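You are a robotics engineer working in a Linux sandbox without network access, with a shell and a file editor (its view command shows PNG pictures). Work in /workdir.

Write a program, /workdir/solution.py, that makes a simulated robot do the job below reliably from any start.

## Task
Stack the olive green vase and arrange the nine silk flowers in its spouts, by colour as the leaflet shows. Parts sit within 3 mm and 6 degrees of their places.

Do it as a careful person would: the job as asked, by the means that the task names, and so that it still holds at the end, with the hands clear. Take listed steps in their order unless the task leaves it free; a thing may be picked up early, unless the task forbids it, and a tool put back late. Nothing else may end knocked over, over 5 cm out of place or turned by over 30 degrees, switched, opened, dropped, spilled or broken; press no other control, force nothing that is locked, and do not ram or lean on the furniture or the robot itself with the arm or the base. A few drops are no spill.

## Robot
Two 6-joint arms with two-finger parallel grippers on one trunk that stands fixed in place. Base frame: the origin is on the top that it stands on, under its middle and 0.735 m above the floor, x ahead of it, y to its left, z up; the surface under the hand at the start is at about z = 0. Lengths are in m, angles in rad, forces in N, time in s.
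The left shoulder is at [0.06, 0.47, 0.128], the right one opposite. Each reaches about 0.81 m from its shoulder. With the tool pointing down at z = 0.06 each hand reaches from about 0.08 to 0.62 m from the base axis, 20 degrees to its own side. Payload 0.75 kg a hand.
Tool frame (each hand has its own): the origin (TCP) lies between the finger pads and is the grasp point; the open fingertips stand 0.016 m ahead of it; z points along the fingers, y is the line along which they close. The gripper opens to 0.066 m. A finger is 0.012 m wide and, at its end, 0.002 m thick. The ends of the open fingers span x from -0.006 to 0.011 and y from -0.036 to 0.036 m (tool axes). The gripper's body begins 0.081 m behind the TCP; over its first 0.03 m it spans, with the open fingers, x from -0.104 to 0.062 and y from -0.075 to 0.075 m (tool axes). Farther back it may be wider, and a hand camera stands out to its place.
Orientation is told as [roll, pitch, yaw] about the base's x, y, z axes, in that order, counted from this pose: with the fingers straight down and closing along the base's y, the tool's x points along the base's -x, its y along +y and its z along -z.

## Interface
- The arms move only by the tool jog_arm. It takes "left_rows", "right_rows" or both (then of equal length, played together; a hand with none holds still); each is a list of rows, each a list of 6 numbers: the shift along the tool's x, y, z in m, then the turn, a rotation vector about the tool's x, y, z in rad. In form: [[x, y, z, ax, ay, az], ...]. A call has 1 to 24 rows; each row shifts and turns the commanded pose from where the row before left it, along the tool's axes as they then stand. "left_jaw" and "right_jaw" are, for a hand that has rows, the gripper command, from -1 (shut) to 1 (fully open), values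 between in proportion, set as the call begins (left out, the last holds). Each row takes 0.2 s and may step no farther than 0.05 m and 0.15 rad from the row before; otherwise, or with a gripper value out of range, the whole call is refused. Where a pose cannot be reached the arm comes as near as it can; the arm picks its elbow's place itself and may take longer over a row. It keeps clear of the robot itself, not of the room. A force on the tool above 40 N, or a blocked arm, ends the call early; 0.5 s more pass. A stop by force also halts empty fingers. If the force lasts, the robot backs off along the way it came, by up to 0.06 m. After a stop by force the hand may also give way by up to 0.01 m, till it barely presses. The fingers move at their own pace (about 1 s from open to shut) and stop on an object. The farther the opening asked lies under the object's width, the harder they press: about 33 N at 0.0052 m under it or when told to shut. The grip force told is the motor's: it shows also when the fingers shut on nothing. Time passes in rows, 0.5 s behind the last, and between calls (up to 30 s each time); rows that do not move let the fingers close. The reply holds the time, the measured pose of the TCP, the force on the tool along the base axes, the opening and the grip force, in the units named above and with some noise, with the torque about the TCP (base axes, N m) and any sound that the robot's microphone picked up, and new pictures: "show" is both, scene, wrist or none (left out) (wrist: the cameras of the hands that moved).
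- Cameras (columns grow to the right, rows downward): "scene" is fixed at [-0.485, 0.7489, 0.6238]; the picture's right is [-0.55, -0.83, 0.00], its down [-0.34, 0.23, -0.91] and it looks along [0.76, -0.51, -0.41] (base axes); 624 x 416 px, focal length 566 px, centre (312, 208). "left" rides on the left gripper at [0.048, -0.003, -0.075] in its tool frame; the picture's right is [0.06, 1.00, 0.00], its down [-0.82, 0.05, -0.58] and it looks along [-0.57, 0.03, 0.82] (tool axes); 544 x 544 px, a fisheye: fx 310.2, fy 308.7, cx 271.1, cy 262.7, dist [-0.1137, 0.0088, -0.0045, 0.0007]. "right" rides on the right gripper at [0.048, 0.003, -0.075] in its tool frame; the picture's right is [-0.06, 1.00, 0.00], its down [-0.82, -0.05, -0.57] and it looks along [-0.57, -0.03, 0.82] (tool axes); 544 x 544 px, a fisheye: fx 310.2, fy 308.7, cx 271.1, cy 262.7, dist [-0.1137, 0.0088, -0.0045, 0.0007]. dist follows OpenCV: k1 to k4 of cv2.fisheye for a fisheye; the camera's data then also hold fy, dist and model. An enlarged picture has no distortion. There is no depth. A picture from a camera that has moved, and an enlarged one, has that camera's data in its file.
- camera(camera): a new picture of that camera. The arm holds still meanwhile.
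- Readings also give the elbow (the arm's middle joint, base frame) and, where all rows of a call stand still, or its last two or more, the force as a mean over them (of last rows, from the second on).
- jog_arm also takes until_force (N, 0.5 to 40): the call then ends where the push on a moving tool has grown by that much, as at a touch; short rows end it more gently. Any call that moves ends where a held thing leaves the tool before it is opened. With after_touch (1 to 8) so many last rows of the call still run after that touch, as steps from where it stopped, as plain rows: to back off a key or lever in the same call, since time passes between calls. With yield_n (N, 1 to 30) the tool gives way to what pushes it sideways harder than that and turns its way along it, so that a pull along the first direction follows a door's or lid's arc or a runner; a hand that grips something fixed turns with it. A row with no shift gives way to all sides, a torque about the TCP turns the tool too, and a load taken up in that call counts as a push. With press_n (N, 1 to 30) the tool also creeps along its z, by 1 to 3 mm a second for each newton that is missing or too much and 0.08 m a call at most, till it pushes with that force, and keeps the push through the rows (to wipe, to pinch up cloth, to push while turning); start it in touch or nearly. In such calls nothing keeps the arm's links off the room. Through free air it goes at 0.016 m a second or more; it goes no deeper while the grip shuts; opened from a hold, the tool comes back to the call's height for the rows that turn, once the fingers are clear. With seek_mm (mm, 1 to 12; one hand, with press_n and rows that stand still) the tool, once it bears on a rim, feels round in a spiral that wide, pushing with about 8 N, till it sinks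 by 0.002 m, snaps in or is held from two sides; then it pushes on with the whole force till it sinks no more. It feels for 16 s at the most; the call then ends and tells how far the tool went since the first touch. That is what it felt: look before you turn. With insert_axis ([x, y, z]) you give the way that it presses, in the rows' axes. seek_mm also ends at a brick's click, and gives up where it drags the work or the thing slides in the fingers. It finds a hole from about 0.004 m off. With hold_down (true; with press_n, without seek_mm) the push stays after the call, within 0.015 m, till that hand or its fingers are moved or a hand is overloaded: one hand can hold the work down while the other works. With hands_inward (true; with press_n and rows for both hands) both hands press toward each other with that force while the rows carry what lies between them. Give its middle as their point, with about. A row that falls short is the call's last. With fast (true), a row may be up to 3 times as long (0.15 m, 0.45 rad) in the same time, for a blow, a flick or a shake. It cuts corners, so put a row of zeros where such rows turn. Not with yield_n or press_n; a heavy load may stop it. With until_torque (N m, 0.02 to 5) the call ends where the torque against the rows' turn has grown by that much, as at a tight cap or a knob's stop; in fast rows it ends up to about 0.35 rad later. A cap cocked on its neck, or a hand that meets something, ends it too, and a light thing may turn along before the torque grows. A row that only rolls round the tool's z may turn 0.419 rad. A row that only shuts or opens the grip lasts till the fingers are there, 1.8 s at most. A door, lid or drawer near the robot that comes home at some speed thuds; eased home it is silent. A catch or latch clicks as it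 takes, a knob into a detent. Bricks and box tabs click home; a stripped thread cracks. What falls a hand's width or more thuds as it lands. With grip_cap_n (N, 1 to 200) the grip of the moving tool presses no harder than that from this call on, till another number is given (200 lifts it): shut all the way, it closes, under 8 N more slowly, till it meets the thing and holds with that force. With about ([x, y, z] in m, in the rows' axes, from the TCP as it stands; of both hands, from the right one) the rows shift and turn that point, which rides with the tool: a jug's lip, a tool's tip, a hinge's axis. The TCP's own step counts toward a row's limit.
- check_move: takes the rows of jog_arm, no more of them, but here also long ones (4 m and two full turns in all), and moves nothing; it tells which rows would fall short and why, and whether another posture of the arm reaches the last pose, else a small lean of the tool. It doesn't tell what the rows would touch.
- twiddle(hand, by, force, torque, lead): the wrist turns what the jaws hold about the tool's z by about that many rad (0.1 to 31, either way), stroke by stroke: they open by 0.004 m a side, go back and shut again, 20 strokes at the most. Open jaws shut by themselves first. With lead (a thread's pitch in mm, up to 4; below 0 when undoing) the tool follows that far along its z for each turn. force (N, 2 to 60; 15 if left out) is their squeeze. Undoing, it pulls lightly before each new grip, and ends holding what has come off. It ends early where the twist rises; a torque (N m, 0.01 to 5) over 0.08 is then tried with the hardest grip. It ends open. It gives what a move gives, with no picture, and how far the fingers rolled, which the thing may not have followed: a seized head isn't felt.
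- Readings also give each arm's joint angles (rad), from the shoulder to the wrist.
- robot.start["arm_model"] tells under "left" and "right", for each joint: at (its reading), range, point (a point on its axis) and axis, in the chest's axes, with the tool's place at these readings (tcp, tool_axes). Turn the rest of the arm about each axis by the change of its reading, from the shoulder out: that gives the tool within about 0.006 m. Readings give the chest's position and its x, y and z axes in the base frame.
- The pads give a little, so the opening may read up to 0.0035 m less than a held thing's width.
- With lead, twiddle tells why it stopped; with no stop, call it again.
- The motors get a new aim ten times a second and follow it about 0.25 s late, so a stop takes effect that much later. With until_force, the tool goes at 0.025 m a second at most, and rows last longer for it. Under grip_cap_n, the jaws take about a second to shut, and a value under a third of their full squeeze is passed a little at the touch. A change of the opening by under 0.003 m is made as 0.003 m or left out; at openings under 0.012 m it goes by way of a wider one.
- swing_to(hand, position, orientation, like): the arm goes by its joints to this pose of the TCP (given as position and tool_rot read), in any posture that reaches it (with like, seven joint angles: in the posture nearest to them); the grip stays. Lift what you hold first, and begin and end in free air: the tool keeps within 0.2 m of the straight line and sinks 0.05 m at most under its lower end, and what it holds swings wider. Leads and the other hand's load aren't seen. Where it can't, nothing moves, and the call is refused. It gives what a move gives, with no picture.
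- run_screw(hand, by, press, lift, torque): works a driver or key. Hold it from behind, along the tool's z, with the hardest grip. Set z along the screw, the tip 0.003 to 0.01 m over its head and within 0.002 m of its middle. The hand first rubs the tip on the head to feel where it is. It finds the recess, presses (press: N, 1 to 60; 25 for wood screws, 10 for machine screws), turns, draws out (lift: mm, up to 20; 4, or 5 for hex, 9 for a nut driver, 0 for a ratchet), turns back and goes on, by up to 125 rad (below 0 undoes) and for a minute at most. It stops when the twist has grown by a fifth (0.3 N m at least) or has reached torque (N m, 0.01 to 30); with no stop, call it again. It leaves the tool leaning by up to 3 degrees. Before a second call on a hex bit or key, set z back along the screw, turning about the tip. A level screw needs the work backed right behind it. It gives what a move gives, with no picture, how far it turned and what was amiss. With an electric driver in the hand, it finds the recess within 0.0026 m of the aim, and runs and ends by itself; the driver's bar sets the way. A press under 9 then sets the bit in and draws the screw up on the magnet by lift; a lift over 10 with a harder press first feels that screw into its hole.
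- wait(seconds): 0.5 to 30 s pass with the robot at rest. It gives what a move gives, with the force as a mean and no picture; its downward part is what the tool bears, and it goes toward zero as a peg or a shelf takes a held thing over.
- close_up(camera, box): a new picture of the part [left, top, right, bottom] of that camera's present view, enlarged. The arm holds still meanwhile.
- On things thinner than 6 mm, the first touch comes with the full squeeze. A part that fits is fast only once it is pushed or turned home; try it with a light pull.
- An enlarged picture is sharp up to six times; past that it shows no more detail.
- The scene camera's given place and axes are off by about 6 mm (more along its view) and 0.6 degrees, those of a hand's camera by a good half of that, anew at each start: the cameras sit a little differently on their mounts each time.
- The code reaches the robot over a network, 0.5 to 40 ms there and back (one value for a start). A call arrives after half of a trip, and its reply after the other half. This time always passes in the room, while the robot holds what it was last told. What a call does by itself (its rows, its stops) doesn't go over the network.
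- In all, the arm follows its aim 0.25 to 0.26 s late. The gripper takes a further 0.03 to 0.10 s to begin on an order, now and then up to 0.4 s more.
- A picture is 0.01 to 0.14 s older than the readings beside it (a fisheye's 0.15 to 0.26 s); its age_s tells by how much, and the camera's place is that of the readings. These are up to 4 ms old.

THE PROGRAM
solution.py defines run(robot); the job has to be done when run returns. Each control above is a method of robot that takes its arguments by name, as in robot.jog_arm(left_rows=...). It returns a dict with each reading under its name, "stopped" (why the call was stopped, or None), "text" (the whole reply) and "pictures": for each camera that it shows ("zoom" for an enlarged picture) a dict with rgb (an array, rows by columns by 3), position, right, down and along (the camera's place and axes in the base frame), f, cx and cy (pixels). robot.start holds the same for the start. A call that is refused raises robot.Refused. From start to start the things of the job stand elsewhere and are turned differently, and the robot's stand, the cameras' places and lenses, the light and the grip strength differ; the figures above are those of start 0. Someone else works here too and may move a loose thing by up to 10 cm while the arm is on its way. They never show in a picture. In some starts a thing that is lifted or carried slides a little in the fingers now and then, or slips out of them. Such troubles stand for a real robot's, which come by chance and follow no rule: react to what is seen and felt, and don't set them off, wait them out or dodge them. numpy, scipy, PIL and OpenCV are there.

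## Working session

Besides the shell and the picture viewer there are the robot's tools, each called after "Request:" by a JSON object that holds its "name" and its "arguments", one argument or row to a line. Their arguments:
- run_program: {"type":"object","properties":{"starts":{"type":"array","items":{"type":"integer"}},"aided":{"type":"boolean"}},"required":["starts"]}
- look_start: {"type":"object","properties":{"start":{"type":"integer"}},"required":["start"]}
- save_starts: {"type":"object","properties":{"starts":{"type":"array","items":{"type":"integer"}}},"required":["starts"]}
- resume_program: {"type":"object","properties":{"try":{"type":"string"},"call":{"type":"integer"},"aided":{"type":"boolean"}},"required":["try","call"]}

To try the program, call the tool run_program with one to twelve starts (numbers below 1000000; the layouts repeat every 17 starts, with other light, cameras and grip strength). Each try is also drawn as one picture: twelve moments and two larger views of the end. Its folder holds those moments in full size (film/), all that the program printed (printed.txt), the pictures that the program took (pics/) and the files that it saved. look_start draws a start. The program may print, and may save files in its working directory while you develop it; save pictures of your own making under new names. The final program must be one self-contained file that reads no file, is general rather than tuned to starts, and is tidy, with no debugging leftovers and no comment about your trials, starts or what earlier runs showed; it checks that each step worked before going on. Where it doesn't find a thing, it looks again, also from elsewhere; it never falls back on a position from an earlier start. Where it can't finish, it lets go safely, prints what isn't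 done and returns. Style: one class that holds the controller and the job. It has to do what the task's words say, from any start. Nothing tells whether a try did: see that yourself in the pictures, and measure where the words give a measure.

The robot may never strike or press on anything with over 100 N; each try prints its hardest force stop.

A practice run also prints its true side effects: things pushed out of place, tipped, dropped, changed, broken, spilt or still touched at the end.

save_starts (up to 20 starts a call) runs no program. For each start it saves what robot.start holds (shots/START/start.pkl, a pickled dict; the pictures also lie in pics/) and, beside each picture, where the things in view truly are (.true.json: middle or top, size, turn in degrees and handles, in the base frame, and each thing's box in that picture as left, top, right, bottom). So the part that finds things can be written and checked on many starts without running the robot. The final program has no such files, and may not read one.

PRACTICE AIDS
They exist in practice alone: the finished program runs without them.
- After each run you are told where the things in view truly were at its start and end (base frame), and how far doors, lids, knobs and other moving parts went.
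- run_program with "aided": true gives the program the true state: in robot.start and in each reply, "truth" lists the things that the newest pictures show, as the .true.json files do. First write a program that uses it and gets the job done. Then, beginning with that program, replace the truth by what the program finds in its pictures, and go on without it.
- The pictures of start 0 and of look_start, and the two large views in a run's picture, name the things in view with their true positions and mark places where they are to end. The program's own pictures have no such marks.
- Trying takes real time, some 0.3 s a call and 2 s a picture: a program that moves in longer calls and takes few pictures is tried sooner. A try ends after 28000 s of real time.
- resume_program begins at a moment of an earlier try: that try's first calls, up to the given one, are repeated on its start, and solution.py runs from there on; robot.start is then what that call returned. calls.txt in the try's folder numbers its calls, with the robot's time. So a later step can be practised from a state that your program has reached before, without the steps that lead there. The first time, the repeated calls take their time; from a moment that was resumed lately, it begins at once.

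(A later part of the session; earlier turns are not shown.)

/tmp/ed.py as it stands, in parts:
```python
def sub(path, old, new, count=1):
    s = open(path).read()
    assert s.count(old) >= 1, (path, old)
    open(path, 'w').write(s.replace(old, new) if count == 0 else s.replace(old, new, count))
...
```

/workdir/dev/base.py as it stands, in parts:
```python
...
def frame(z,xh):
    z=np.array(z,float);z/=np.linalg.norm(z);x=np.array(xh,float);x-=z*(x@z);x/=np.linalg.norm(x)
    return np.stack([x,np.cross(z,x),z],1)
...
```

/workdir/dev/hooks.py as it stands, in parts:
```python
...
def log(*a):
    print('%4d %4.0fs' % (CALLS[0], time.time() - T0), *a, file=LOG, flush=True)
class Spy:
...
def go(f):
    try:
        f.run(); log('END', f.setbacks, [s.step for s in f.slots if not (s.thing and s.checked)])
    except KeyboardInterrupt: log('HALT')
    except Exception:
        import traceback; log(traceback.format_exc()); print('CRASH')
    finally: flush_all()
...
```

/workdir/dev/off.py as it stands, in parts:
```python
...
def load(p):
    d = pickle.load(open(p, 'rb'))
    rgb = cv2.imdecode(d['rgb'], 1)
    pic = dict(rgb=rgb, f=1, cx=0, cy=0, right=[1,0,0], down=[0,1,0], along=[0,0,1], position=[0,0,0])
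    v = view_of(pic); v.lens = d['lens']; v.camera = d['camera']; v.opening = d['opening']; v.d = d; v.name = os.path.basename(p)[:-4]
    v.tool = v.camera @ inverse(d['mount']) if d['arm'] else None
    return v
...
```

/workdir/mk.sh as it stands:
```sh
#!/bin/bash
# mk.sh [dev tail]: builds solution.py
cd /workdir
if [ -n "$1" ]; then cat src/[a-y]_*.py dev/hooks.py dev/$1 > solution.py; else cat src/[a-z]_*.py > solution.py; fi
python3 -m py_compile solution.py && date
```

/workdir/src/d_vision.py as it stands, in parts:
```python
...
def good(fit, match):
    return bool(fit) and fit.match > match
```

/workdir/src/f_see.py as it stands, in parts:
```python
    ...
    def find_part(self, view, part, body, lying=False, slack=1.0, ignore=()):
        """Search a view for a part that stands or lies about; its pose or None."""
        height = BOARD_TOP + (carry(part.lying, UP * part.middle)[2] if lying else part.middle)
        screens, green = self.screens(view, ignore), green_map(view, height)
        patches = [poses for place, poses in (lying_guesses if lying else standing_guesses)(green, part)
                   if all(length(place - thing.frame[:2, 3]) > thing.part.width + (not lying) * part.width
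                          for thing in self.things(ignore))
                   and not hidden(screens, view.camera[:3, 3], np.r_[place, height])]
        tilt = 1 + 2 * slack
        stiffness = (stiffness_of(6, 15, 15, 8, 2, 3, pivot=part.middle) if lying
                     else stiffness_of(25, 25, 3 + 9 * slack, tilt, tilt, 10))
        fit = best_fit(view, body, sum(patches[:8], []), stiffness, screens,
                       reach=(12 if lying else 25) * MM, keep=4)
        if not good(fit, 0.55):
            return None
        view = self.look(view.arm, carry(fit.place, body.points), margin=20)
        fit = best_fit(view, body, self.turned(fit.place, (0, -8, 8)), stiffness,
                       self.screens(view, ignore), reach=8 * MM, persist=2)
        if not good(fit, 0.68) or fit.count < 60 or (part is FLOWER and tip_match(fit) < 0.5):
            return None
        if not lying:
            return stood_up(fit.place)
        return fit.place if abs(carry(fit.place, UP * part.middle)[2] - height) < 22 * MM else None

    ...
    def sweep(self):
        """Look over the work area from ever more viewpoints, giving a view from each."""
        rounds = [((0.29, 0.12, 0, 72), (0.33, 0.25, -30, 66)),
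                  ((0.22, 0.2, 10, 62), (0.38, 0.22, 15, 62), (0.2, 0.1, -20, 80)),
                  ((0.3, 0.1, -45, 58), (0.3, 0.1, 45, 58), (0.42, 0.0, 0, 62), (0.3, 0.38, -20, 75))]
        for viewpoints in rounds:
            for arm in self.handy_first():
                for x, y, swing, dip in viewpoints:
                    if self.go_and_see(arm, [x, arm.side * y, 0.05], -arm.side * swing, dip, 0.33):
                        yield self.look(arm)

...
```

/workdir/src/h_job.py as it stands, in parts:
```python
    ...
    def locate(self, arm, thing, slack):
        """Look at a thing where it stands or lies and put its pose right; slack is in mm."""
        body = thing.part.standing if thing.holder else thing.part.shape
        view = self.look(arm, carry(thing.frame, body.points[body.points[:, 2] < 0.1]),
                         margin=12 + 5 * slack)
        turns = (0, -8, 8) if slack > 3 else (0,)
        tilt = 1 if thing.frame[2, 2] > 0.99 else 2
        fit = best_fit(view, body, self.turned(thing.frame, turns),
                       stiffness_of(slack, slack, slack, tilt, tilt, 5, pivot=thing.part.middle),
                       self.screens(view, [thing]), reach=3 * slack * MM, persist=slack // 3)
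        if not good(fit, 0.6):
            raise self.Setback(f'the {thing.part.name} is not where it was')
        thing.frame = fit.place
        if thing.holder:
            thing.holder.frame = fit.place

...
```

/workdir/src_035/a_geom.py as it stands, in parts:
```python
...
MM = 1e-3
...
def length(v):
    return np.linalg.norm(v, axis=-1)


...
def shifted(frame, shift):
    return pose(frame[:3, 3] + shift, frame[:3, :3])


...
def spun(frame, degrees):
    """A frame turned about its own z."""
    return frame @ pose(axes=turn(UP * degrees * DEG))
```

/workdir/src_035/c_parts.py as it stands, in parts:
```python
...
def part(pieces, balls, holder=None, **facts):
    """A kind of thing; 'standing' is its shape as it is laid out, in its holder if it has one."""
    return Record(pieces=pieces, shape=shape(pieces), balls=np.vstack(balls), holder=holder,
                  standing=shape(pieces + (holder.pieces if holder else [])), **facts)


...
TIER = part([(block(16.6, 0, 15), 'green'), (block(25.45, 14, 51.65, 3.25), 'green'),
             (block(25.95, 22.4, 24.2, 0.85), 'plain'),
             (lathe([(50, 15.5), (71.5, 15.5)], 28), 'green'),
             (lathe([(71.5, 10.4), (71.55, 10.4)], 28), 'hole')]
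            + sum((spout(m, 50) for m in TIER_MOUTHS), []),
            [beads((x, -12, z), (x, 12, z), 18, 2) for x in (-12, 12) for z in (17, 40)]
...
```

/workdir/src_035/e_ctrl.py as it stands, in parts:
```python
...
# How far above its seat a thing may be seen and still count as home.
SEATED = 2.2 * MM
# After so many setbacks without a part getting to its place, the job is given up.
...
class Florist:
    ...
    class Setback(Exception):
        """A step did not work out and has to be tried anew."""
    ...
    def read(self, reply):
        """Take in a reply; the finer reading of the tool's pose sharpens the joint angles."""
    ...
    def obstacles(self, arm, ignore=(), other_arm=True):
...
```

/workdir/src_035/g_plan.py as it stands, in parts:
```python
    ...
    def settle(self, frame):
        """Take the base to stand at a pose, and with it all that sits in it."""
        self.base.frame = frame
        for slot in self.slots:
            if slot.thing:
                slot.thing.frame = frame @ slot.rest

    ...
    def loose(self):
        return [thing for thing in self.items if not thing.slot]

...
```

```bash
cd /workdir && python3 - <<'EOF'
exec(open('/workdir/dev/ed.py').read())
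sub('src/e_ctrl.py', 'SEATED = 2.2 * MM', 'SEATED = 2.6 * MM')
sub('src/h_job.py', '''        if not good(fit, 0.6):
            raise self.Setback(f'the {thing.part.name} is not where it was')''', '''        if not good(fit, 0.55):
            raise self.Setback(f'the {thing.part.name} is not where it was')''')
sub('src/f_see.py', '''        """Look over the work area from ever more viewpoints, giving a view from each."""''', '''        """Look over the work area from ever more viewpoints, strewn a little after setbacks."""''')
sub('src/f_see.py', '''                for x, y, swing, dip in viewpoints:
''', '''                strewn = self.dice.normal(size=4) * [0.02, 0.02, 8, 3] * (self.setbacks > 2)
                for x, y, swing, dip in viewpoints + strewn:
''')
EOF
cat > dev/t10.py <<'EOF'
# fault injection: wrong beliefs (as if things had been moved), false 'proud' verdicts
class Faulty(Dev):
    done = set()
    def once(self, key):
        if key in self.done: return False
        self.done.add(key); return True
    def offset(self):
        a = self.rng.uniform(0, 2 * np.pi); r = self.rng.uniform(0.02, 0.07)
        return np.array([np.cos(a), np.sin(a), 0]) * r
    def choose(self):
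        if self.once('tier'):
            t = next(t for t in self.loose() if t.part is TIER)
            while True:
                d = self.offset()
                if (length(self.obstacles(self.arms[0], [t], False)[:, :2] - (t.frame[:3, 3] + d)[:2]) > 0.06).all(): break
            t.frame = spun(shifted(t.frame, d), 20); log('INJECT tier', d * 1e3)
        return super().choose()
    def set_in(self, arm):
        if arm.load.slot.step == self.base_step and self.once('base'):
            d = self.offset(); self.settle(spun(shifted(self.base.frame, d), 8)); log('INJECT base', d * 1e3)
        super().set_in(arm)
    def height_in(self, arm, slot):
        r = super().height_in(arm, slot)
        if r is not None and slot.step in self.proud and not slot.redone and len([s for s in self.slots if s.step == slot.step and s.thing]) == 1: log('INJECT proud'); return max(r, 0) + 3 * MM
        return r
    def take(self, slot, *a):
        if slot.step == 5 and sum(bool(s.thing) for s in self.slots) > 4: raise KeyboardInterrupt
        super().take(slot, *a)
def run(robot):
    f = Faulty(Spy(robot)); f.rng = np.random.default_rng(int(abs(robot.start['left_position'][0]) * 1e4))
    f.base_step = f.rng.choice([2, 3, 4, 5]); f.proud = set(f.rng.choice([2, 3, 4, 5], 2, replace=False)); log('PLAN', f.base_step, f.proud)
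    go(f)
EOF
./mk.sh t10.py
```

```text
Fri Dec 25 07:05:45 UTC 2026
```

Request:
{"name": "run_program", "arguments": {
  "starts": [61,44,49,41,52,53]
}}

```text
start 61: the program ran to its end; ended at 568 s after 416 calls; force stops 0; side effects: none; picture: runs/038_start61/film.png
truly, at the start (base frame, m): vase tier middle [0.186, 0.137, 0.057], turned -78.0 degrees; vase neck middle [0.254, -0.206, 0.047], turned -78.0 degrees; silk marigold middle [0.344, 0.309, 0.067], turned -78.0 degrees; silk marigold middle [0.362, -0.229, 0.067], turned -78.0 degrees; silk marigold middle [0.292, -0.336, 0.067], turned -78.0 degrees; silk marigold middle [0.281, 0.198, 0.067], turned -78.0 degrees; silk daisy middle [0.458, -0.301, 0.067], turned -78.0 degrees; silk daisy middle [0.158, 0.269, 0.067], turned -78.0 degrees; silk daisy middle [0.251, 0.289, 0.067], turned -78.0 degrees; silk daisy middle [0.458, -0.205, 0.067], turned -78.0 degrees; silk marigold middle [0.373, 0.218, 0.067], turned -78.0 degrees; spouted vase middle [0.252, -0.028, 0.059], turned -78.0 degrees; flower kit board middle [0.335, -0.01, 0.02], turned -78.0 degrees; leaflet middle [0.599, 0.39, 0.133], turned -91.0 degrees
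truly, at the end (base frame, m): vase tier middle [0.253, -0.028, 0.115], turned -78.0 degrees; vase neck middle [0.252, -0.027, 0.161], turned -25.0 degrees; silk marigold middle [0.254, -0.027, 0.221], turned -46.0 degrees; silk marigold middle [0.362, -0.229, 0.067], turned -78.0 degrees; silk marigold middle [0.292, -0.336, 0.067], turned -78.0 degrees; silk marigold middle [0.281, 0.198, 0.067], turned -78.0 degrees; silk daisy middle [0.3, -0.058, 0.179], turned -102.0 degrees; silk daisy middle [0.158, 0.269, 0.067], turned -78.0 degrees; silk daisy middle [0.206, 0.003, 0.179], turned -86.0 degrees; silk daisy middle [0.458, -0.205, 0.067], turned -78.0 degrees; silk marigold middle [0.373, 0.218, 0.067], turned -78.0 degrees; spouted vase middle [0.252, -0.028, 0.059], turned -78.0 degrees; flower kit board middle [0.335, -0.01, 0.02], turned -78.0 degrees; colour fan deck middle [0.25, -0.625, 0.009], turned -4.0 degrees
Setback: the vase tier is not where it was
Setback: the vase is not where it was

start 44: the program ran to its end; ended at 585 s after 425 calls; force stops 0; side effects: none; picture: runs/038_start44/film.png
truly, at the start (base frame, m): vase tier middle [0.186, 0.137, 0.057], turned -78.0 degrees; vase neck middle [0.254, -0.206, 0.047], turned -78.0 degrees; silk marigold middle [0.344, 0.309, 0.067], turned -78.0 degrees; silk marigold middle [0.362, -0.229, 0.067], turned -78.0 degrees; silk marigold middle [0.292, -0.336, 0.067], turned -78.0 degrees; silk marigold middle [0.281, 0.198, 0.067], turned -78.0 degrees; silk daisy middle [0.458, -0.301, 0.067], turned -78.0 degrees; silk daisy middle [0.158, 0.269, 0.067], turned -78.0 degrees; silk daisy middle [0.251, 0.289, 0.067], turned -78.0 degrees; silk daisy middle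 [0.458, -0.205, 0.067], turned -78.0 degrees; silk marigold middle [0.373, 0.218, 0.067], turned -78.0 degrees; spouted vase middle [0.252, -0.028, 0.059], turned -78.0 degrees; flower kit board middle [0.335, -0.01, 0.02], turned -78.0 degrees; leaflet middle [0.599, 0.39, 0.133], turned -91.0 degrees
truly, at the end (base frame, m): vase tier middle [0.253, -0.027, 0.115], turned -79.0 degrees; vase neck middle [0.252, -0.026, 0.161], turned -34.0 degrees; silk marigold middle [0.254, -0.028, 0.221], turned -54.0 degrees; silk marigold middle [0.362, -0.229, 0.067], turned -78.0 degrees; silk marigold middle [0.292, -0.336, 0.067], turned -78.0 degrees; silk marigold middle [0.281, 0.198, 0.067], turned -78.0 degrees; silk daisy middle [0.3, -0.058, 0.179], turned -103.0 degrees; silk daisy middle [0.158, 0.269, 0.067], turned -78.0 degrees; silk daisy middle [0.205, 0.004, 0.179], turned -93.0 degrees; silk daisy middle [0.458, -0.205, 0.067], turned -78.0 degrees; silk marigold middle [0.373, 0.218, 0.067], turned -78.0 degrees; spouted vase middle [0.252, -0.027, 0.059], turned -78.0 degrees; flower kit board middle [0.335, -0.01, 0.02], turned -78.0 degrees; colour fan deck middle [0.25, -0.625, 0.009], turned -4.0 degrees
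Setback: the vase tier is not where it was
Setback: the vase is not where it was

start 49: the program ran to its end; ended at 533 s after 400 calls; force stops 0; side effects: none; picture: runs/038_start49/film.png
truly, at the start (base frame, m): vase tier middle [0.186, 0.137, 0.057], turned -78.0 degrees; vase neck middle [0.254, -0.206, 0.047], turned -78.0 degrees; silk marigold middle [0.344, 0.309, 0.067], turned -78.0 degrees; silk marigold middle [0.362, -0.229, 0.067], turned -78.0 degrees; silk marigold middle [0.292, -0.336, 0.067], turned -78.0 degrees; silk marigold middle [0.281, 0.198, 0.067], turned -78.0 degrees; silk daisy middle [0.458, -0.301, 0.067], turned -78.0 degrees; silk daisy middle [0.158, 0.269, 0.067], turned -78.0 degrees; silk daisy middle [0.251, 0.289, 0.067], turned -78.0 degrees; silk daisy middle [0.458, -0.205, 0.067], turned -78.0 degrees; silk marigold middle [0.373, 0.218, 0.067], turned -78.0 degrees; spouted vase middle [0.252, -0.028, 0.059], turned -78.0 degrees; flower kit board middle [0.335, -0.01, 0.02], turned -78.0 degrees; leaflet middle [0.572, 0.449, 0.133], turned -86.0 degrees
truly, at the end (base frame, m): vase tier middle [0.252, -0.028, 0.115], turned -78.0 degrees; vase neck middle [0.252, -0.027, 0.161], turned -22.0 degrees; silk marigold middle [0.251, -0.03, 0.221], turned -108.0 degrees; silk marigold middle [0.362, -0.229, 0.067], turned -78.0 degrees; silk marigold middle [0.292, -0.336, 0.067], turned -78.0 degrees; silk marigold middle [0.281, 0.198, 0.067], turned -78.0 degrees; silk daisy middle [0.3, -0.059, 0.179], turned -105.0 degrees; silk daisy middle [0.158, 0.269, 0.067], turned -78.0 degrees; silk daisy middle [0.205, 0.003, 0.179], turned -93.0 degrees; silk daisy middle [0.458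, -0.205, 0.067], turned -78.0 degrees; silk marigold middle [0.373, 0.218, 0.067], turned -78.0 degrees; spouted vase middle [0.252, -0.028, 0.059], turned -78.0 degrees; flower kit board middle [0.335, -0.01, 0.02], turned -78.0 degrees; colour fan deck middle [0.25, -0.625, 0.009], turned -4.0 degrees
Setback: the vase tier is not where it was

start 41: the program ran to its end; ended at 596 s after 429 calls; force stops 0; side effects: none; picture: runs/038_start41/film.png
truly, at the start (base frame, m): vase tier middle [0.186, 0.137, 0.057], turned -78.0 degrees; vase neck middle [0.254, -0.206, 0.047], turned -78.0 degrees; silk marigold middle [0.344, 0.309, 0.067], turned -78.0 degrees; silk marigold middle [0.362, -0.229, 0.067], turned -78.0 degrees; silk marigold middle [0.292, -0.336, 0.067], turned -78.0 degrees; silk marigold middle [0.281, 0.198, 0.067], turned -78.0 degrees; silk daisy middle [0.458, -0.301, 0.067], turned -78.0 degrees; silk daisy middle [0.158, 0.269, 0.067], turned -78.0 degrees; silk daisy middle [0.251, 0.289, 0.067], turned -78.0 degrees; silk daisy middle [0.458, -0.205, 0.067], turned -78.0 degrees; silk marigold middle [0.373, 0.218, 0.067], turned -78.0 degrees; spouted vase middle [0.252, -0.028, 0.059], turned -78.0 degrees; flower kit board middle [0.335, -0.01, 0.02], turned -78.0 degrees
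truly, at the end (base frame, m): vase tier middle [0.253, -0.028, 0.115], turned -168.0 degrees; vase neck middle [0.252, -0.028, 0.161], turned -48.0 degrees; silk marigold middle [0.254, -0.031, 0.221], turned -107.0 degrees; silk marigold middle [0.362, -0.229, 0.067], turned -78.0 degrees; silk marigold middle [0.292, -0.336, 0.067], turned -78.0 degrees; silk marigold middle [0.281, 0.198, 0.067], turned -78.0 degrees; silk daisy middle [0.3, -0.059, 0.179], turned -104.0 degrees; silk daisy middle [0.158, 0.269, 0.067], turned -78.0 degrees; silk daisy middle [0.205, 0.003, 0.179], turned -96.0 degrees; silk daisy middle [0.458, -0.205, 0.067], turned -78.0 degrees; silk marigold middle [0.373, 0.218, 0.067], turned -78.0 degrees; spouted vase middle [0.252, -0.028, 0.059], turned -78.0 degrees; flower kit board middle [0.335, -0.01, 0.02], turned -78.0 degrees; colour fan deck middle [0.25, -0.625, 0.009], turned -4.0 degrees
Setback: the vase tier is not where it was
Setback: the vase tier may have shifted in the fingers
Setback: the left arm stopped in row 1 (left hand): the held thing left the tool; the commanded pose is now the measured one
Setback: the vase tier is not where it was
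Setback: the vase is not where it was

start 52: the program ran to its end; ended at 557 s after 400 calls; force stops 0; side effects: none; picture: runs/038_start52/film.png
truly, at the start (base frame, m): vase tier middle [0.186, 0.137, 0.057], turned -78.0 degrees; vase neck middle [0.254, -0.206, 0.047], turned -78.0 degrees; silk marigold middle [0.344, 0.309, 0.067], turned -78.0 degrees; silk marigold middle [0.362, -0.229, 0.067], turned -78.0 degrees; silk marigold middle [0.292, -0.336, 0.067], turned -78.0 degrees; silk marigold middle [0.281, 0.198, 0.067], turned -78.0 degrees; silk daisy middle [0.458, -0.301, 0.067], turned -78.0 degrees; silk daisy middle [0.158, 0.269, 0.067], turned -78.0 degrees; silk daisy middle [0.251, 0.289, 0.067], turned -78.0 degrees; silk daisy middle [0.458, -0.205, 0.067], turned -78.0 degrees; silk marigold middle [0.373, 0.218, 0.067], turned -78.0 degrees; spouted vase middle [0.252, -0.028, 0.059], turned -78.0 degrees; flower kit board middle [0.335, -0.01, 0.02], turned -78.0 degrees; leaflet middle [0.589, 0.444, 0.133], turned -87.0 degrees
truly, at the end (base frame, m): vase tier middle [0.253, -0.028, 0.115], turned -78.0 degrees; vase neck middle [0.253, -0.027, 0.161], turned -22.0 degrees; silk marigold middle [0.254, -0.029, 0.221], turned -107.0 degrees; silk marigold middle [0.362, -0.229, 0.067], turned -78.0 degrees; silk marigold middle [0.292, -0.336, 0.067], turned -78.0 degrees; silk marigold middle [0.281, 0.198, 0.067], turned -78.0 degrees; silk daisy middle [0.3, -0.059, 0.179], turned -103.0 degrees; silk daisy middle [0.158, 0.269, 0.067], turned -78.0 degrees; silk daisy middle [0.205, 0.002, 0.179], turned -86.0 degrees; silk daisy middle [0.458, -0.205, 0.067], turned -78.0 degrees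; silk marigold middle [0.373, 0.218, 0.067], turned -78.0 degrees; spouted vase middle [0.252, -0.027, 0.059], turned -78.0 degrees; flower kit board middle [0.335, -0.01, 0.02], turned -78.0 degrees; colour fan deck middle [0.25, -0.625, 0.009], turned -4.0 degrees
Setback: the vase tier is not where it was
Setback: the vase is not where it was

start 53: the program ran to its end; ended at 586 s after 415 calls; force stops 0; side effects: none; picture: runs/038_start53/film.png
truly, at the start (base frame, m): vase tier middle [0.186, 0.137, 0.057], turned -78.0 degrees; vase neck middle [0.254, -0.206, 0.047], turned -78.0 degrees; silk marigold middle [0.344, 0.309, 0.067], turned -78.0 degrees; silk marigold middle [0.362, -0.229, 0.067], turned -78.0 degrees; silk marigold middle [0.292, -0.336, 0.067], turned -78.0 degrees; silk marigold middle [0.281, 0.198, 0.067], turned -78.0 degrees; silk daisy middle [0.458, -0.301, 0.067], turned -78.0 degrees; silk daisy middle [0.158, 0.269, 0.067], turned -78.0 degrees; silk daisy middle [0.251, 0.289, 0.067], turned -78.0 degrees; silk daisy middle [0.458, -0.205, 0.067], turned -78.0 degrees; silk marigold middle [0.373, 0.218, 0.067], turned -78.0 degrees; spouted vase middle [0.252, -0.028, 0.059], turned -78.0 degrees; flower kit board middle [0.335, -0.01, 0.02], turned -78.0 degrees
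truly, at the end (base frame, m): vase tier middle [0.253, -0.028, 0.115], turned -78.0 degrees; vase neck middle [0.253, -0.028, 0.161], turned -29.0 degrees; silk marigold middle [0.256, -0.027, 0.221], turned -51.0 degrees; silk marigold middle [0.362, -0.229, 0.067], turned -78.0 degrees; silk marigold middle [0.292, -0.336, 0.067], turned -78.0 degrees; silk marigold middle [0.281, 0.198, 0.067], turned -78.0 degrees; silk daisy middle [0.3, -0.059, 0.179], turned -104.0 degrees; silk daisy middle [0.158, 0.269, 0.067], turned -78.0 degrees; silk daisy middle [0.205, 0.002, 0.179], turned -86.0 degrees; silk daisy middle [0.458, -0.205, 0.067], turned -78.0 degrees; silk marigold middle [0.373, 0.218, 0.067], turned -78.0 degrees; spouted vase middle [0.252, -0.028, 0.059], turned -78.0 degrees; flower kit board middle [0.335, -0.01, 0.02], turned -78.0 degrees; colour fan deck middle [0.25, -0.625, 0.009], turned -4.0 degrees
Setback: the vase tier is not where it was
Setback: the vase is not where it was
```

```bash
cd /workdir && sed -n 1,60p runs/038_start41/log.txt | cut -c1-190; for s in 61 44 49 52 53; do echo == $s; grep -E "INJECT|SETBACK|PLAN|CAL|LOWERED F|STOPPED" runs/038_start$s/log.txt | cut -c1-170; done
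```

```text
   0    0s PLAN 4 {np.int64(2), np.int64(3)}
  30   67s CAL [245.9 -26.6  10. ] yaw 11.3 tilt 0.0 [array([ 2.2,  0.6, -0.8, -2.9, -0.9,  2.1]), array([ 0.4,  0.5, -0.5, -0.4,  1.4,  4. ])] [0.98, 0.99]
  65  138s SURVEY False or[373, 216] or[345, 307] ti[185, 138] wh[251, 289] ye[280, 197] ne[247, -205] wh[452, -302] or[285, -335] ye[356, -229] wh[454, -203] wh[159, 272]
  65  138s INJECT tier [-24.7 -20.    0. ]
  65  138s CHOSE 2 left None slot [ 0.   0.  57.7] thing [160.  117.7  10. ] lean 10 at 63
  67  143s   LOCATE [160.  117.7  10. ] yaw 31.9 tilt 0.0 0.31/340 
  67  143s SETBACK the vase tier is not where it was 
  70  150s   FIND vase tier [184.  138.6  10. ] yaw 11.9 tilt 0.0 0.87/367
  70  150s SURVEY True or[373, 216] or[345, 307] wh[251, 289] ye[280, 197] ne[247, -205] wh[452, -302] or[285, -335] ye[356, -229] wh[454, -203] wh[159, 272] ti[184, 139]
  70  150s CHOSE 2 left None slot [ 0.   0.  57.7] thing [184.  138.6  10. ] lean 10 at 63
  72  154s   LOCATE [184.8 139.2   9.8] yaw 12.0 tilt 0.3 0.77/362 
  74  156s   LOCATE [185.1 139.3   9.6] yaw 12.1 tilt 0.1 0.76/451 
  79  160s   LOCATE [185.4 139.6   9.1] yaw 12.3 tilt 0.2 0.73/345 
  85  167s   MOVED pad [0.6 0.  0.6] lean 10.1 side -0.2 -> pad [0.6 0.  0.6] lean 10.1 side -0.2 0.22/357 o27.9
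  85  167s SETBACK the vase tier may have shifted in the fingers 
  86  167s STOPPED jog_arm stopped in row 1 (left hand): the held thing left the tool; the commanded pose is now the measured one
  87  168s SETBACK the left arm stopped in row 1 (left hand): the held thing left the tool; the commanded pose is now the measured one 
  97  178s   FIND vase tier [181.1 138.7  10. ] yaw 11.8 tilt 0.0 0.83/324
  97  178s SURVEY True or[373, 216] or[345, 307] wh[251, 289] ye[280, 197] ne[247, -205] wh[452, -302] or[285, -335] ye[356, -229] wh[454, -203] wh[159, 272] ti[181, 139]
  97  178s CHOSE 2 left None slot [ 0.   0.  57.7] thing [181.1 138.7  10. ] lean 10 at 63
  99  182s   LOCATE [181.1 138.7  10. ] yaw 11.8 tilt 0.0 0.23/374 
  99  182s SETBACK the vase tier is not where it was 
 102  189s   FIND vase tier False 0.50/115
 106  199s   FIND vase tier [204.9 188.5  10. ] yaw 10.0 tilt 0.0 0.90/227
 106  199s SURVEY True or[373, 216] or[345, 307] wh[251, 289] ye[280, 197] ne[247, -205] wh[452, -302] or[285, -335] ye[356, -229] wh[454, -203] wh[159, 272] ti[205, 188]
 106  199s CHOSE 2 left None slot [ 0.   0.  57.7] thing [204.9 188.5  10. ] lean 10 at 63
 108  202s   LOCATE [204.2 188.8   9.9] yaw 9.3 tilt 0.3 0.83/359 
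 110  204s   LOCATE [204.9 189.1   9.4] yaw 8.8 tilt 0.3 0.76/449 
 115  207s   LOCATE [205.7 189.8   9.8] yaw 9.4 tilt 0.2 0.78/338 
 121  214s   LOAD pad [-0.3  0.  -0.8] lean 10.1 side -0.0 -> pad [-0.1  0.2 -1.8] lean 10.6 side 0.2 0.75/386 o31.3
 124  223s   LOAD pad [-0.3  0.  -0.8] lean 10.1 side -0.0 -> pad [-0.4  0.1 -1.5] lean 10.1 side 0.2 0.77/370 o31.3
 125  224s   SIGHT [-1.  -2.4 32.8] yaw 1.2 tilt 0.7 0.90/130 
 131  231s   SIGHT [-0.7 -0.8 19.1] yaw -0.2 tilt 0.1 0.93/126 
 136  238s   SIGHT [-0.7 -1.8 16.6] yaw -0.1 tilt 0.3 0.88/127 
 141  244s   SIGHT [-0.1 -0.4 18.9] yaw -0.0 tilt 0.1 0.91/126 
 148  253s   LOWERED True [ 1.4  0.1 -2. ] err [0. 0. 0.] F [1.5, -5.6, 11.7]
 155  259s   CHECK 2 left -2.2 0.86/367 0.81/345 
 155  259s INJECT proud
 157  263s   CHECK 2 left 1.4 0.86/493 0.91/377 
 157  263s INJECT proud
 159  268s   CHECK 2 left 0.2 0.85/388 0.94/293 
 159  268s INJECT proud
 159  268s CHOSE 2 right None slot [ 0.   0.  57.7] thing [246.4 -26.8  70.7] lean 10 at 63
 164  278s   LOCATE [244.2 -26.1  68. ] yaw 10.1 tilt 0.5 0.80/356 
 167  281s   LOCATE [244.5 -26.2  67.1] yaw 10.4 tilt 0.8 0.80/445 
 172  285s   LOCATE [244.3 -25.8  66. ] yaw 10.6 tilt 0.8 0.81/297 
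 178  293s   LOAD pad [0.6 0.  1.1] lean 10.4 side -0.1 -> pad [-0.3 -0.4  0.1] lean 9.9 side -0.6 0.71/335 o31.3
 180  296s   LOAD pad [0.6 0.  1.1] lean 10.4 side -0.1 -> pad [-0.3 -0.4  0.2] lean 10.0 side -0.5 0.67/335 o31.3
 181  297s   SIGHT [ 1.1 -0.6 37.9] yaw -0.2 tilt 0.5 0.94/143 
 184  300s   SIGHT [-0.2  0.1 20. ] yaw -0.1 tilt 0.1 0.93/140 
 191  309s   LOWERED True [ 1.3  0.6 -2.6] err [0. 0. 0.] F [0.7, 0.7, 8.9]
 198  315s   CHECK 2 right -0.4 0.85/317 0.80/351 
 198  315s CHOSE 3 right None slot [  0.    0.  114.1] thing [ 246.8 -204.7   10. ] lean 14 at 58
 201  321s   LOCATE [ 249.8 -203.8    9.3] yaw 11.5 tilt 0.3 0.74/240 
 204  324s   LOCATE [ 249.7 -204.1    8.9] yaw 11.5 tilt 0.2 0.78/328 
 208  327s   LOCATE [ 249.9 -203.6    8.6] yaw 11.6 tilt 0.1 0.75/332 
 215  335s   LOAD pad [-0.2  0.   1. ] lean 14.2 side 0.2 -> pad [-0.9  0.3  0.4] lean 14.3 side 0.8 0.80/256 o15.5
 218  342s   LOAD pad [-0.2  0.   1. ] lean 14.2 side 0.2 -> pad [-0.7  0.4 -0.1] lean 14.3 side 1.0 0.86/254 o15.5
 219  343s   SIGHT [-2.2  0.2 43.3] yaw -0.5 tilt 0.3 0.82/591 
 225  350s   SIGHT [-0.3 -0.1 20.3] yaw 0.2 tilt 0.1 0.75/737 
== 61
   0    0s PLAN 5 {np.int64(2), np.int64(3)}
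  31   70s CAL [254.4 -33.7  10. ] yaw 11.1 tilt 0.0 [array([ 0.6,  0.4, -0.5,  2.7, -3.3,  0.7]), array([ 0.3,  0.5, -0.2, -3.4,  0.7, -3.4])] [1.0, 0.95]
  63  140s INJECT tier [18.7 19.5  0. ]
  65  146s SETBACK the vase tier is not where it was 
 116  206s INJECT proud
 118  210s INJECT proud
 120  214s INJECT proud
 206  319s INJECT proud
 208  323s INJECT proud
 210  327s INJECT proud
 334  514s INJECT base [17.6 26.5  0. ]
 338  527s SETBACK the vase is not where it was 
== 44
   0    0s PLAN 5 {np.int64(2), np.int64(4)}
  30   69s CAL [253.2 -34.1  10. ] yaw 10.9 tilt 0.0 [array([ 0.7,  0.3, -0.4,  2.7, -3.5,  0.5]), array([ 0.5,  0.5, -0.3, -3.5,  1. , -3. ])] [0.95, 0.97]
  65  145s INJECT tier [-44.  45.   0.]
  68  152s SETBACK the vase tier is not where it was 
 108  203s INJECT proud
 110  207s INJECT proud
 112  211s INJECT proud
 268  409s INJECT proud
 271  417s INJECT proud
 273  422s INJECT proud
 345  546s INJECT base [ 23.5 -38.1   0. ]
 349  560s SETBACK the vase is not where it was 
== 49
   0    0s PLAN 3 {np.int64(2), np.int64(3)}
  29   64s CAL [249.1 -26.9  10. ] yaw 12.2 tilt 0.0 [array([ 0.3,  0.1, -0.2, -0.2,  0.3,  4.4]), array([-0. ,  0.3, -0.5,  0.9,  0.8, -0.8])] [0.96, 0.99]
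  60  126s INJECT tier [ 21.5 -11.6   0. ]
  62  130s SETBACK the vase tier is not where it was 
 121  201s INJECT proud
 123  205s INJECT proud
 125  209s INJECT proud
 188  278s INJECT base [-44.9 -10.5   0. ]
 214  312s INJECT proud
 216  315s INJECT proud
 218  319s INJECT proud
== 52
   0    0s PLAN 5 {np.int64(3), np.int64(5)}
  29   65s CAL [250.1 -28.8  10. ] yaw 12.2 tilt 0.0 [array([-0.6, -0.1,  0.1,  2.5,  0.1,  2.3]), array([ 0.3, -0.2,  0. , -0. , -0.5, -1.1])] [0.93, 0.99]
  63  133s INJECT tier [ 35.8 -28.7   0. ]
  65  139s SETBACK the vase tier is not where it was 
 155  252s INJECT proud
 157  256s INJECT proud
 159  261s INJECT proud
 271  423s INJECT base [ 0.1 22.9  0. ]
 275  436s SETBACK the vase is not where it was 
 305  497s INJECT proud
 308  506s INJECT proud
 312  517s INJECT proud
== 53
   0    0s PLAN 3 {np.int64(3), np.int64(5)}
  29   65s CAL [249.6 -30.2  10. ] yaw 11.7 tilt 0.0 [array([-0.7, -0.1,  0.3,  3.3, -0.2, -1.7]), array([ 0.1, -0.4, -0.1, -0.3,  0.5,  4.6])] [0.93, 0.98]
  61  127s INJECT tier [  0.2 -56.4   0. ]
  63  131s SETBACK the vase tier is not where it was 
 127  204s INJECT base [ 19.7 -52.8   0. ]
 131  215s SETBACK the vase is not where it was 
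 164  270s INJECT proud
 166  273s INJECT proud
 168  277s INJECT proud
 314  483s INJECT proud
 317  491s INJECT proud
 321  501s INJECT proud
```

```bash
cd /workdir && python3 - <<'EOF'
import glob, cv2, numpy as np
ims=[]
for run in ['036_start%d'%s for s in range(52,64)]+['035_start%d'%s for s in range(47,52)]:
    fs=sorted(f for f in glob.glob('runs/%s/pics/*_left.png'%run) if '000_' not in f)
    import json
    # the wide left view that looks most towards +x
    best=max(fs,key=lambda f: -np.linalg.norm(np.array(json.load(open(f[:-4]+'.json'))['position'])-[0.30,0.32,0.34])+0.3*json.load(open(f[:-4]+'.json'))['along'][0])
    im=cv2.imread(best)[230:430,190:470][::-1,::-1]
    im=cv2.resize((255*(im/255.)**0.7).astype(np.uint8),None,fx=1.15,fy=1.15,interpolation=cv2.INTER_CUBIC)
    cv2.putText(im,str(int(run[-2:])%17),(3,16),0,.6,(0,0,255),2); ims.append(im)
ims+= [ims[0]*0]*3
cv2.imwrite('/tmp/m.jpg',np.vstack([np.hstack(ims[k:k+4]) for k in range(0,20,4)]),[1,92])
EOF
```

```text
(no output)
```

View /tmp/m.jpg

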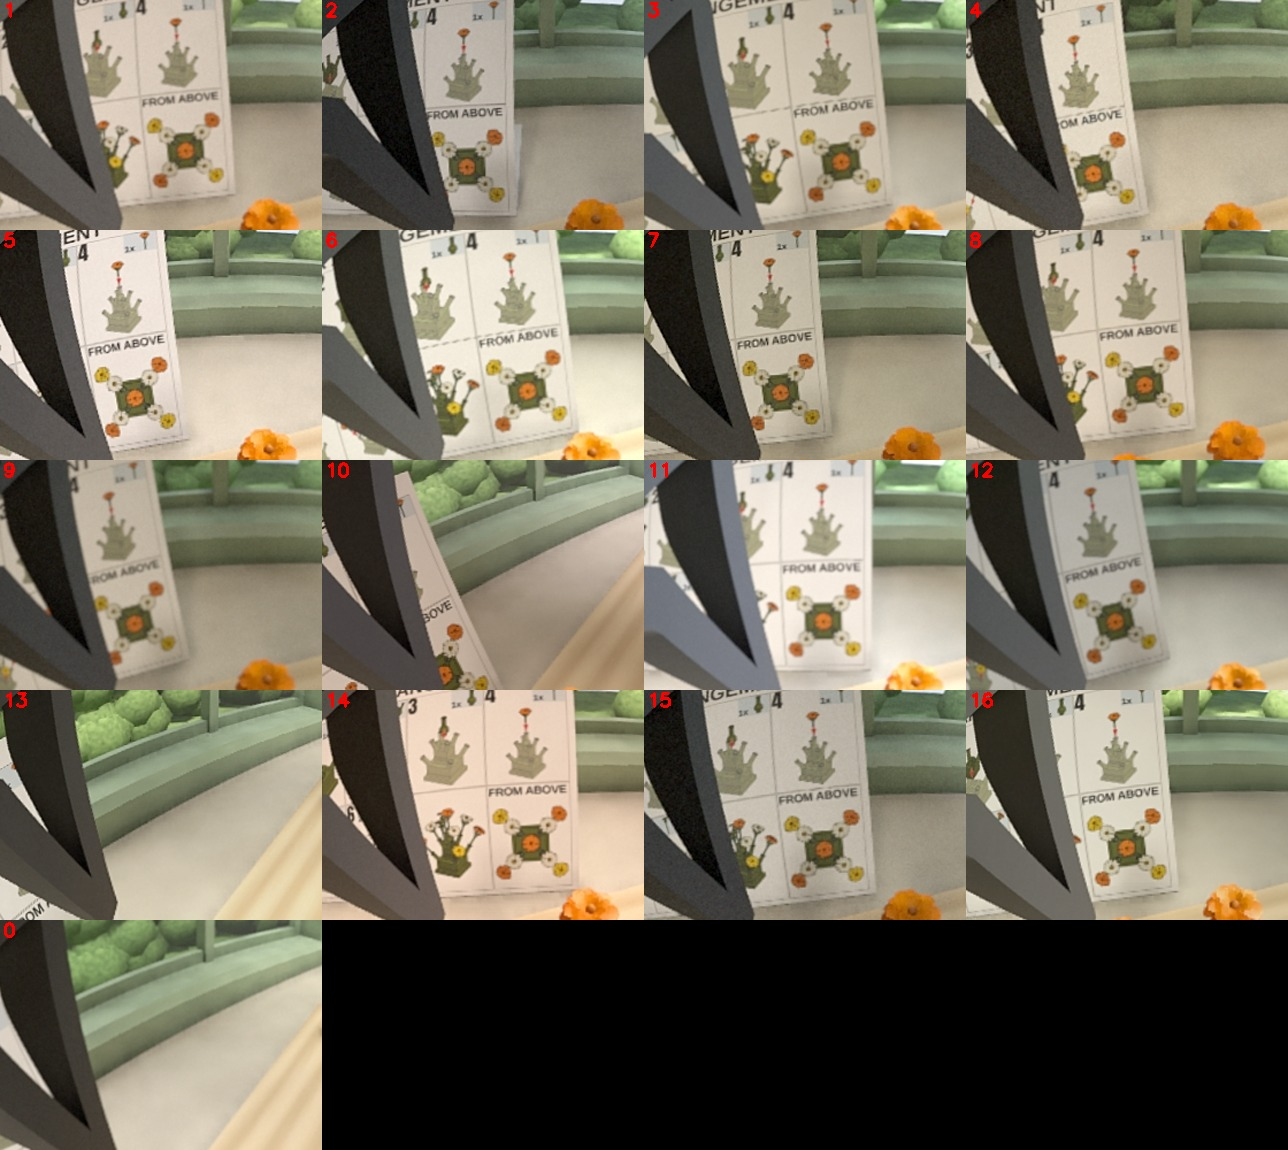

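```bash
cd /workdir && python3 - <<'EOF'
import glob, cv2, numpy as np
ims=[]
for run in ['035_start47','035_start51']:
    fs=sorted(f for f in glob.glob('runs/%s/pics/*_left.png'%run))
    for f in fs[:4]: ims.append(cv2.imread(f)[200:480,200:540][::-1,::-1])
cv2.imwrite('/tmp/m.jpg',np.vstack([np.hstack(ims[k:k+4]) for k in (0,4)]),[1,92])
EOF
./mk.sh; awk 'length>104 {print FILENAME":"FNR": "length}' src/*.py | wc -l; awk 'length>108 {print FILENAME":"FNR": "length}' src/*.py; python3 -m pyflakes solution.py 2>&1 | head; python3 - <<'EOF'
import re, collections, ast
s=open('/workdir/solution.py').read()
t=ast.parse(s)
names=collections.Counter(re.findall(r'[A-Za-z_]\w*', s))
defs=[n.name for n in ast.walk(t) if isinstance(n,ast.FunctionDef)]+[x.id for n in t.body if isinstance(n,ast.Assign) for x in n.targets if isinstance(x,ast.Name)]
print('unused', [d for d in defs if names[d]<2])
kw={k.arg for n in ast.walk(t) if isinstance(n,ast.Call) for k in n.keywords if k.arg and getattr(n.func,'id','') in('Record','part')}
attrs={n.attr for n in ast.walk(t) if isinstance(n,ast.Attribute) and isinstance(n.ctx,ast.Load)}
print('unused fields', kw-attrs, {n.attr for n in ast.walk(t) if isinstance(n,ast.Attribute) and isinstance(n.ctx,ast.Store)}-attrs)
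for f in ast.walk(t):
    if isinstance(f,ast.FunctionDef):
        used={n.id for n in ast.walk(f) if isinstance(n,ast.Name) and isinstance(n.ctx,ast.Load)}
        st={n.id for n in ast.walk(f) if isinstance(n,ast.Name) and isinstance(n.ctx,ast.Store)}|{a.arg for a in f.args.args}
        if st-used-{'_','self'}: print(f.name, st-used-{'_','self'})
print('no docstring', [f.name for f in ast.walk(t) if isinstance(f,ast.FunctionDef) and not ast.get_docstring(f) and f.end_lineno-f.lineno>5])
EOF
```

```text
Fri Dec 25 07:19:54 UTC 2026
20
src/c_parts.py:122: 110
src/e_ctrl.py:146: 110
src/e_ctrl.py:223: 112
src/f_see.py:45: 113
src/h_job.py:82: 109
src/h_job.py:297: 109
python3.13: No module named pyflakes
unused ['rays', '__init__']
unused fields {'edge', 'share', 'rgb'} set()
no docstring ['__init__', 'obstacles', 'free', 'misses']
```

View /tmp/m.jpg

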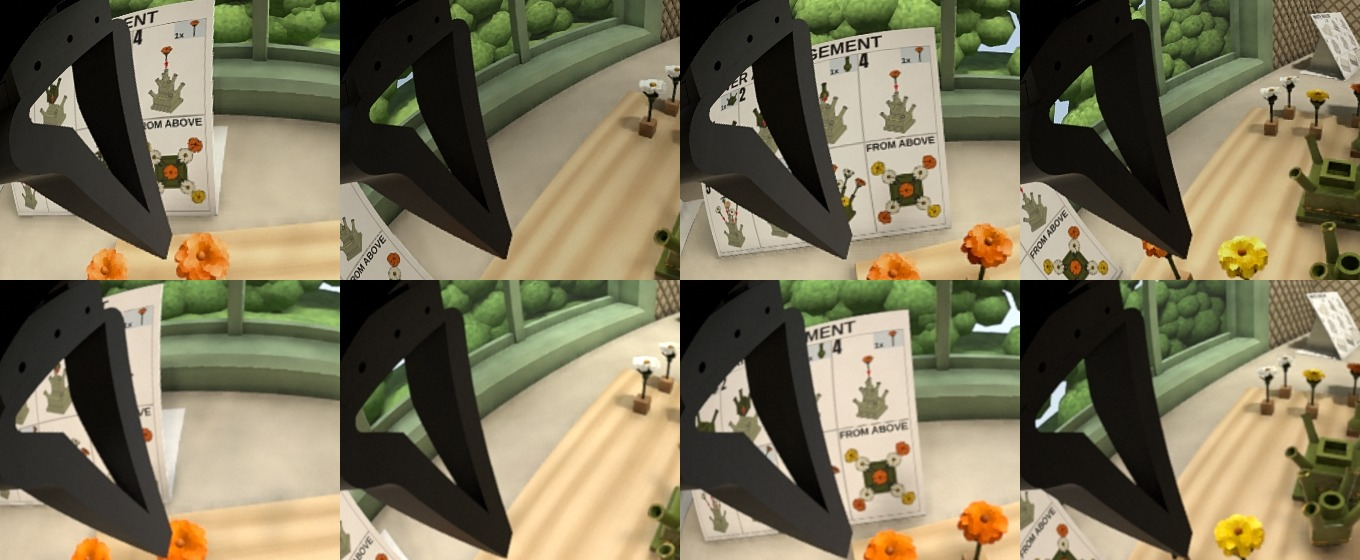

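```bash
cd /workdir && awk 'length>100 {print FILENAME":"FNR": "$0}' src/*.py | cut -c5-
```

```text
c_parts.py:80:             rows.append(beads((x0, side * (half + y), z), (x1, side * (half + y), z), radius, count))
c_parts.py:118:             lying=lying_pose(17.5, -4, 28), low_grasps=[grasp_pose(50, lean) for lean in (58, 70, 80)],
c_parts.py:122:                (lathe([(70, 2.88), (77, 5.8)]), 'smooth'), (lathe([(78, 5), (88, 10), (100, 8)], 8), 'green'),
c_parts.py:125:               FLOWER_HOLDER, name='flower', middle=60 * MM, width=13 * MM, depth=35 * MM, around=45 * MM,
d_vision.py:196:     return Record(frame=frame, match=found.mean(), count=len(found), points=edge.points, found=found)
d_vision.py:200:     """The share of a fitted stem's tip that was found, or of the sides next to it if that is less."""
d_vision.py:209:     """The stiffness for spreads in mm (three) and in degrees (three) about a point on the z axis."""
d_vision.py:337:     fitted, and while no fit is good they are all fitted on from where they got, up to persist times.
d_vision.py:369:         fits.append(best_fit(view, STEM, [lifted(frame, slide)], stiffness, screens, reach=2.5 * MM))
e_ctrl.py:48:                       heading=np.zeros(6), bias=np.zeros(6), way_out=None, mount_match=0.0, shut=False)
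e_ctrl.py:146:             if k >= count and within and length(carry(self.tool(arm), point) - carry(target, point)) < within:
e_ctrl.py:223:         return self.clearance(arm, [posture], obstacles, arm.opening if arm.load else FULL_OPENING, arm.load)[0]
e_ctrl.py:232:         """A posture, others with the hand lifted or drawn back, and extra ones strewn among those."""
e_ctrl.py:241:                             and self.ease(arm, other) > -0.12 and np.abs(other - posture).max() < 1.6]
e_ctrl.py:278:         """Go to the first of some tool poses to which there is a clear way; gives its index or None."""
e_ctrl.py:291:         self.follow(arm, postures[np.round(share * (len(postures) - 1)).astype(int)], opening=opening)
f_see.py:13:             pixels = project(arm.lens, seen[unit(seen)[:, 2] > min(0.62, unit(seen)[:, 2].max() - 0.1)])
f_see.py:45:         if arm.load or tool[2, 3] < 0.18 or self.room(arm, tool, self.obstacles(arm, other_arm=False)) < 20 * MM:
f_see.py:65:         patches = [poses for place, poses in (lying_guesses if lying else standing_guesses)(green, part)
f_see.py:66:                    if all(length(place - thing.frame[:2, 3]) > thing.part.width + (not lying) * part.width
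f_see.py:93:                   ((0.3, 0.1, -45, 58), (0.3, 0.1, 45, 58), (0.42, 0.0, 0, 62), (0.3, 0.38, -20, 75))]
f_see.py:179:             known = [thing for thing in self.things() if length(thing.frame[:2, 3] - place) < 35 * MM]
f_see.py:189:                 fit = best_fit(close, body, self.turned(stood_up(fit.place), (0, -10, 10)), stiffness,
f_see.py:195:         """Tell the loose flowers' colours by their hues; of a full set of marigolds, by their order."""
f_see.py:196:         flowers = sorted((thing for thing in self.loose() if thing.hues), key=lambda t: np.mean(t.hues))
f_see.py:208:         kinds = {(slot.part.name, slot.colour): self.of_kind(slot.part, slot.colour) for slot in self.slots}
f_see.py:223:                     self.items.append(self.new_thing(part, frame, not fallen, HUES.get(slot.colour)))
g_plan.py:23:                                 part=part, colour=colour, thing=None, arm=None, checked=False, redone=0))
g_plan.py:42:         gap = self.clearance(arm, postures, obstacles, opening, floor=floor).min() if ease > 0 else 0
g_plan.py:100:         takes = [[top_worth(self.spins_to_take(arm, thing, grasp, later=True)) for arm, grasp in ways]
g_plan.py:102:         sets = [[top_worth(self.spins_to_set(arm, slot, grasp)) for arm, grasp in ways] for slot in slots]
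g_plan.py:120:                 worth = top_worth(self.spins_to_set(arm, slot, grasp, thing)) - 8 * (slot.arm is not arm)
g_plan.py:128:         """The easiest move of the next step, or while that is blocked, of the last that can be done."""
g_plan.py:145:         places = [(a.frame[:2, 3] + b.frame[:2, 3]) / 2 for a, b in itertools.combinations(self.holders, 2)]
g_plan.py:150:             for worth, spin in self.spins(arm, load.part, frame, inverse(load.frame), obstacles)[:1]:
h_job.py:60:                           spare=lies(thing.frame) and any(grasp is one for one in thing.part.spare_grasps))
h_job.py:82:         return best_fit(view, load.part.shape, [frame], stiffness_of(1, 1.5, 1, 1.5, 1, 3, pivot=load.pivot),
h_job.py:99:         """Pairs of poses in which the other hand's camera sees the load from its side, the best first."""
h_job.py:120:         self.travel(other, poses[self.travel(arm, *(tool for tool, _ in poses))][1], opening=FULL_OPENING)
h_job.py:122:         points = np.vstack([self.load_points(arm), carry(self.tool(arm), fingers(arm.opening).points)])
h_job.py:126:         """Measure anew how the load sits in the fingers, first from the side, then with its own camera."""
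h_job.py:129:         fit = best_fit(view, fingers(arm.opening), [self.tool(arm)], stiffness_of(5, 1, 5, 0.3, 1, 0.3),
h_job.py:136:         fit = best_fit(view, load.part.shape, guesses, stiffness_of(5, 0.3, 6, 0.3, 5, 3, pivot=load.pivot),
h_job.py:143:         fit = self.fit_load(view, self.tool(arm) @ load.frame, load, self.screens(view, [load.thing]))
h_job.py:169:         body = shape(BASE.pieces + sum((placed(slot.seat, slot.part.pieces) for slot in stacked), []))
h_job.py:179:                        stiffness_of(slack, slack, slack, slack / 4, slack / 4, slack / 2, pivot=mouth[2]),
h_job.py:212:         """Lower the load along its slot till it is held up, which gives True, or well past its seat.
h_job.py:247:         load.seat = seats[self.travel(arm, *(self.base.frame @ seat @ pose(above) @ inverse(load.frame)
h_job.py:279:         at_slot = length(self.foot(arm)[:2]) < 15 * MM and self.foot(arm)[2] < load.part.depth + 35 * MM
h_job.py:294:         """How far above its seat a thing sits: infinite if it is not there, None if that can't be seen."""
h_job.py:297:         fit = view and best_fit(view, part.shape, [lifted(thing.frame, up * MM) for up in (0, 4, 8, 14, 22)],
h_job.py:304:         if fit.match > 0.6 and (part is not FLOWER or fit.found[fit.points[:, 2] > 71 * MM].sum() > 2):
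```

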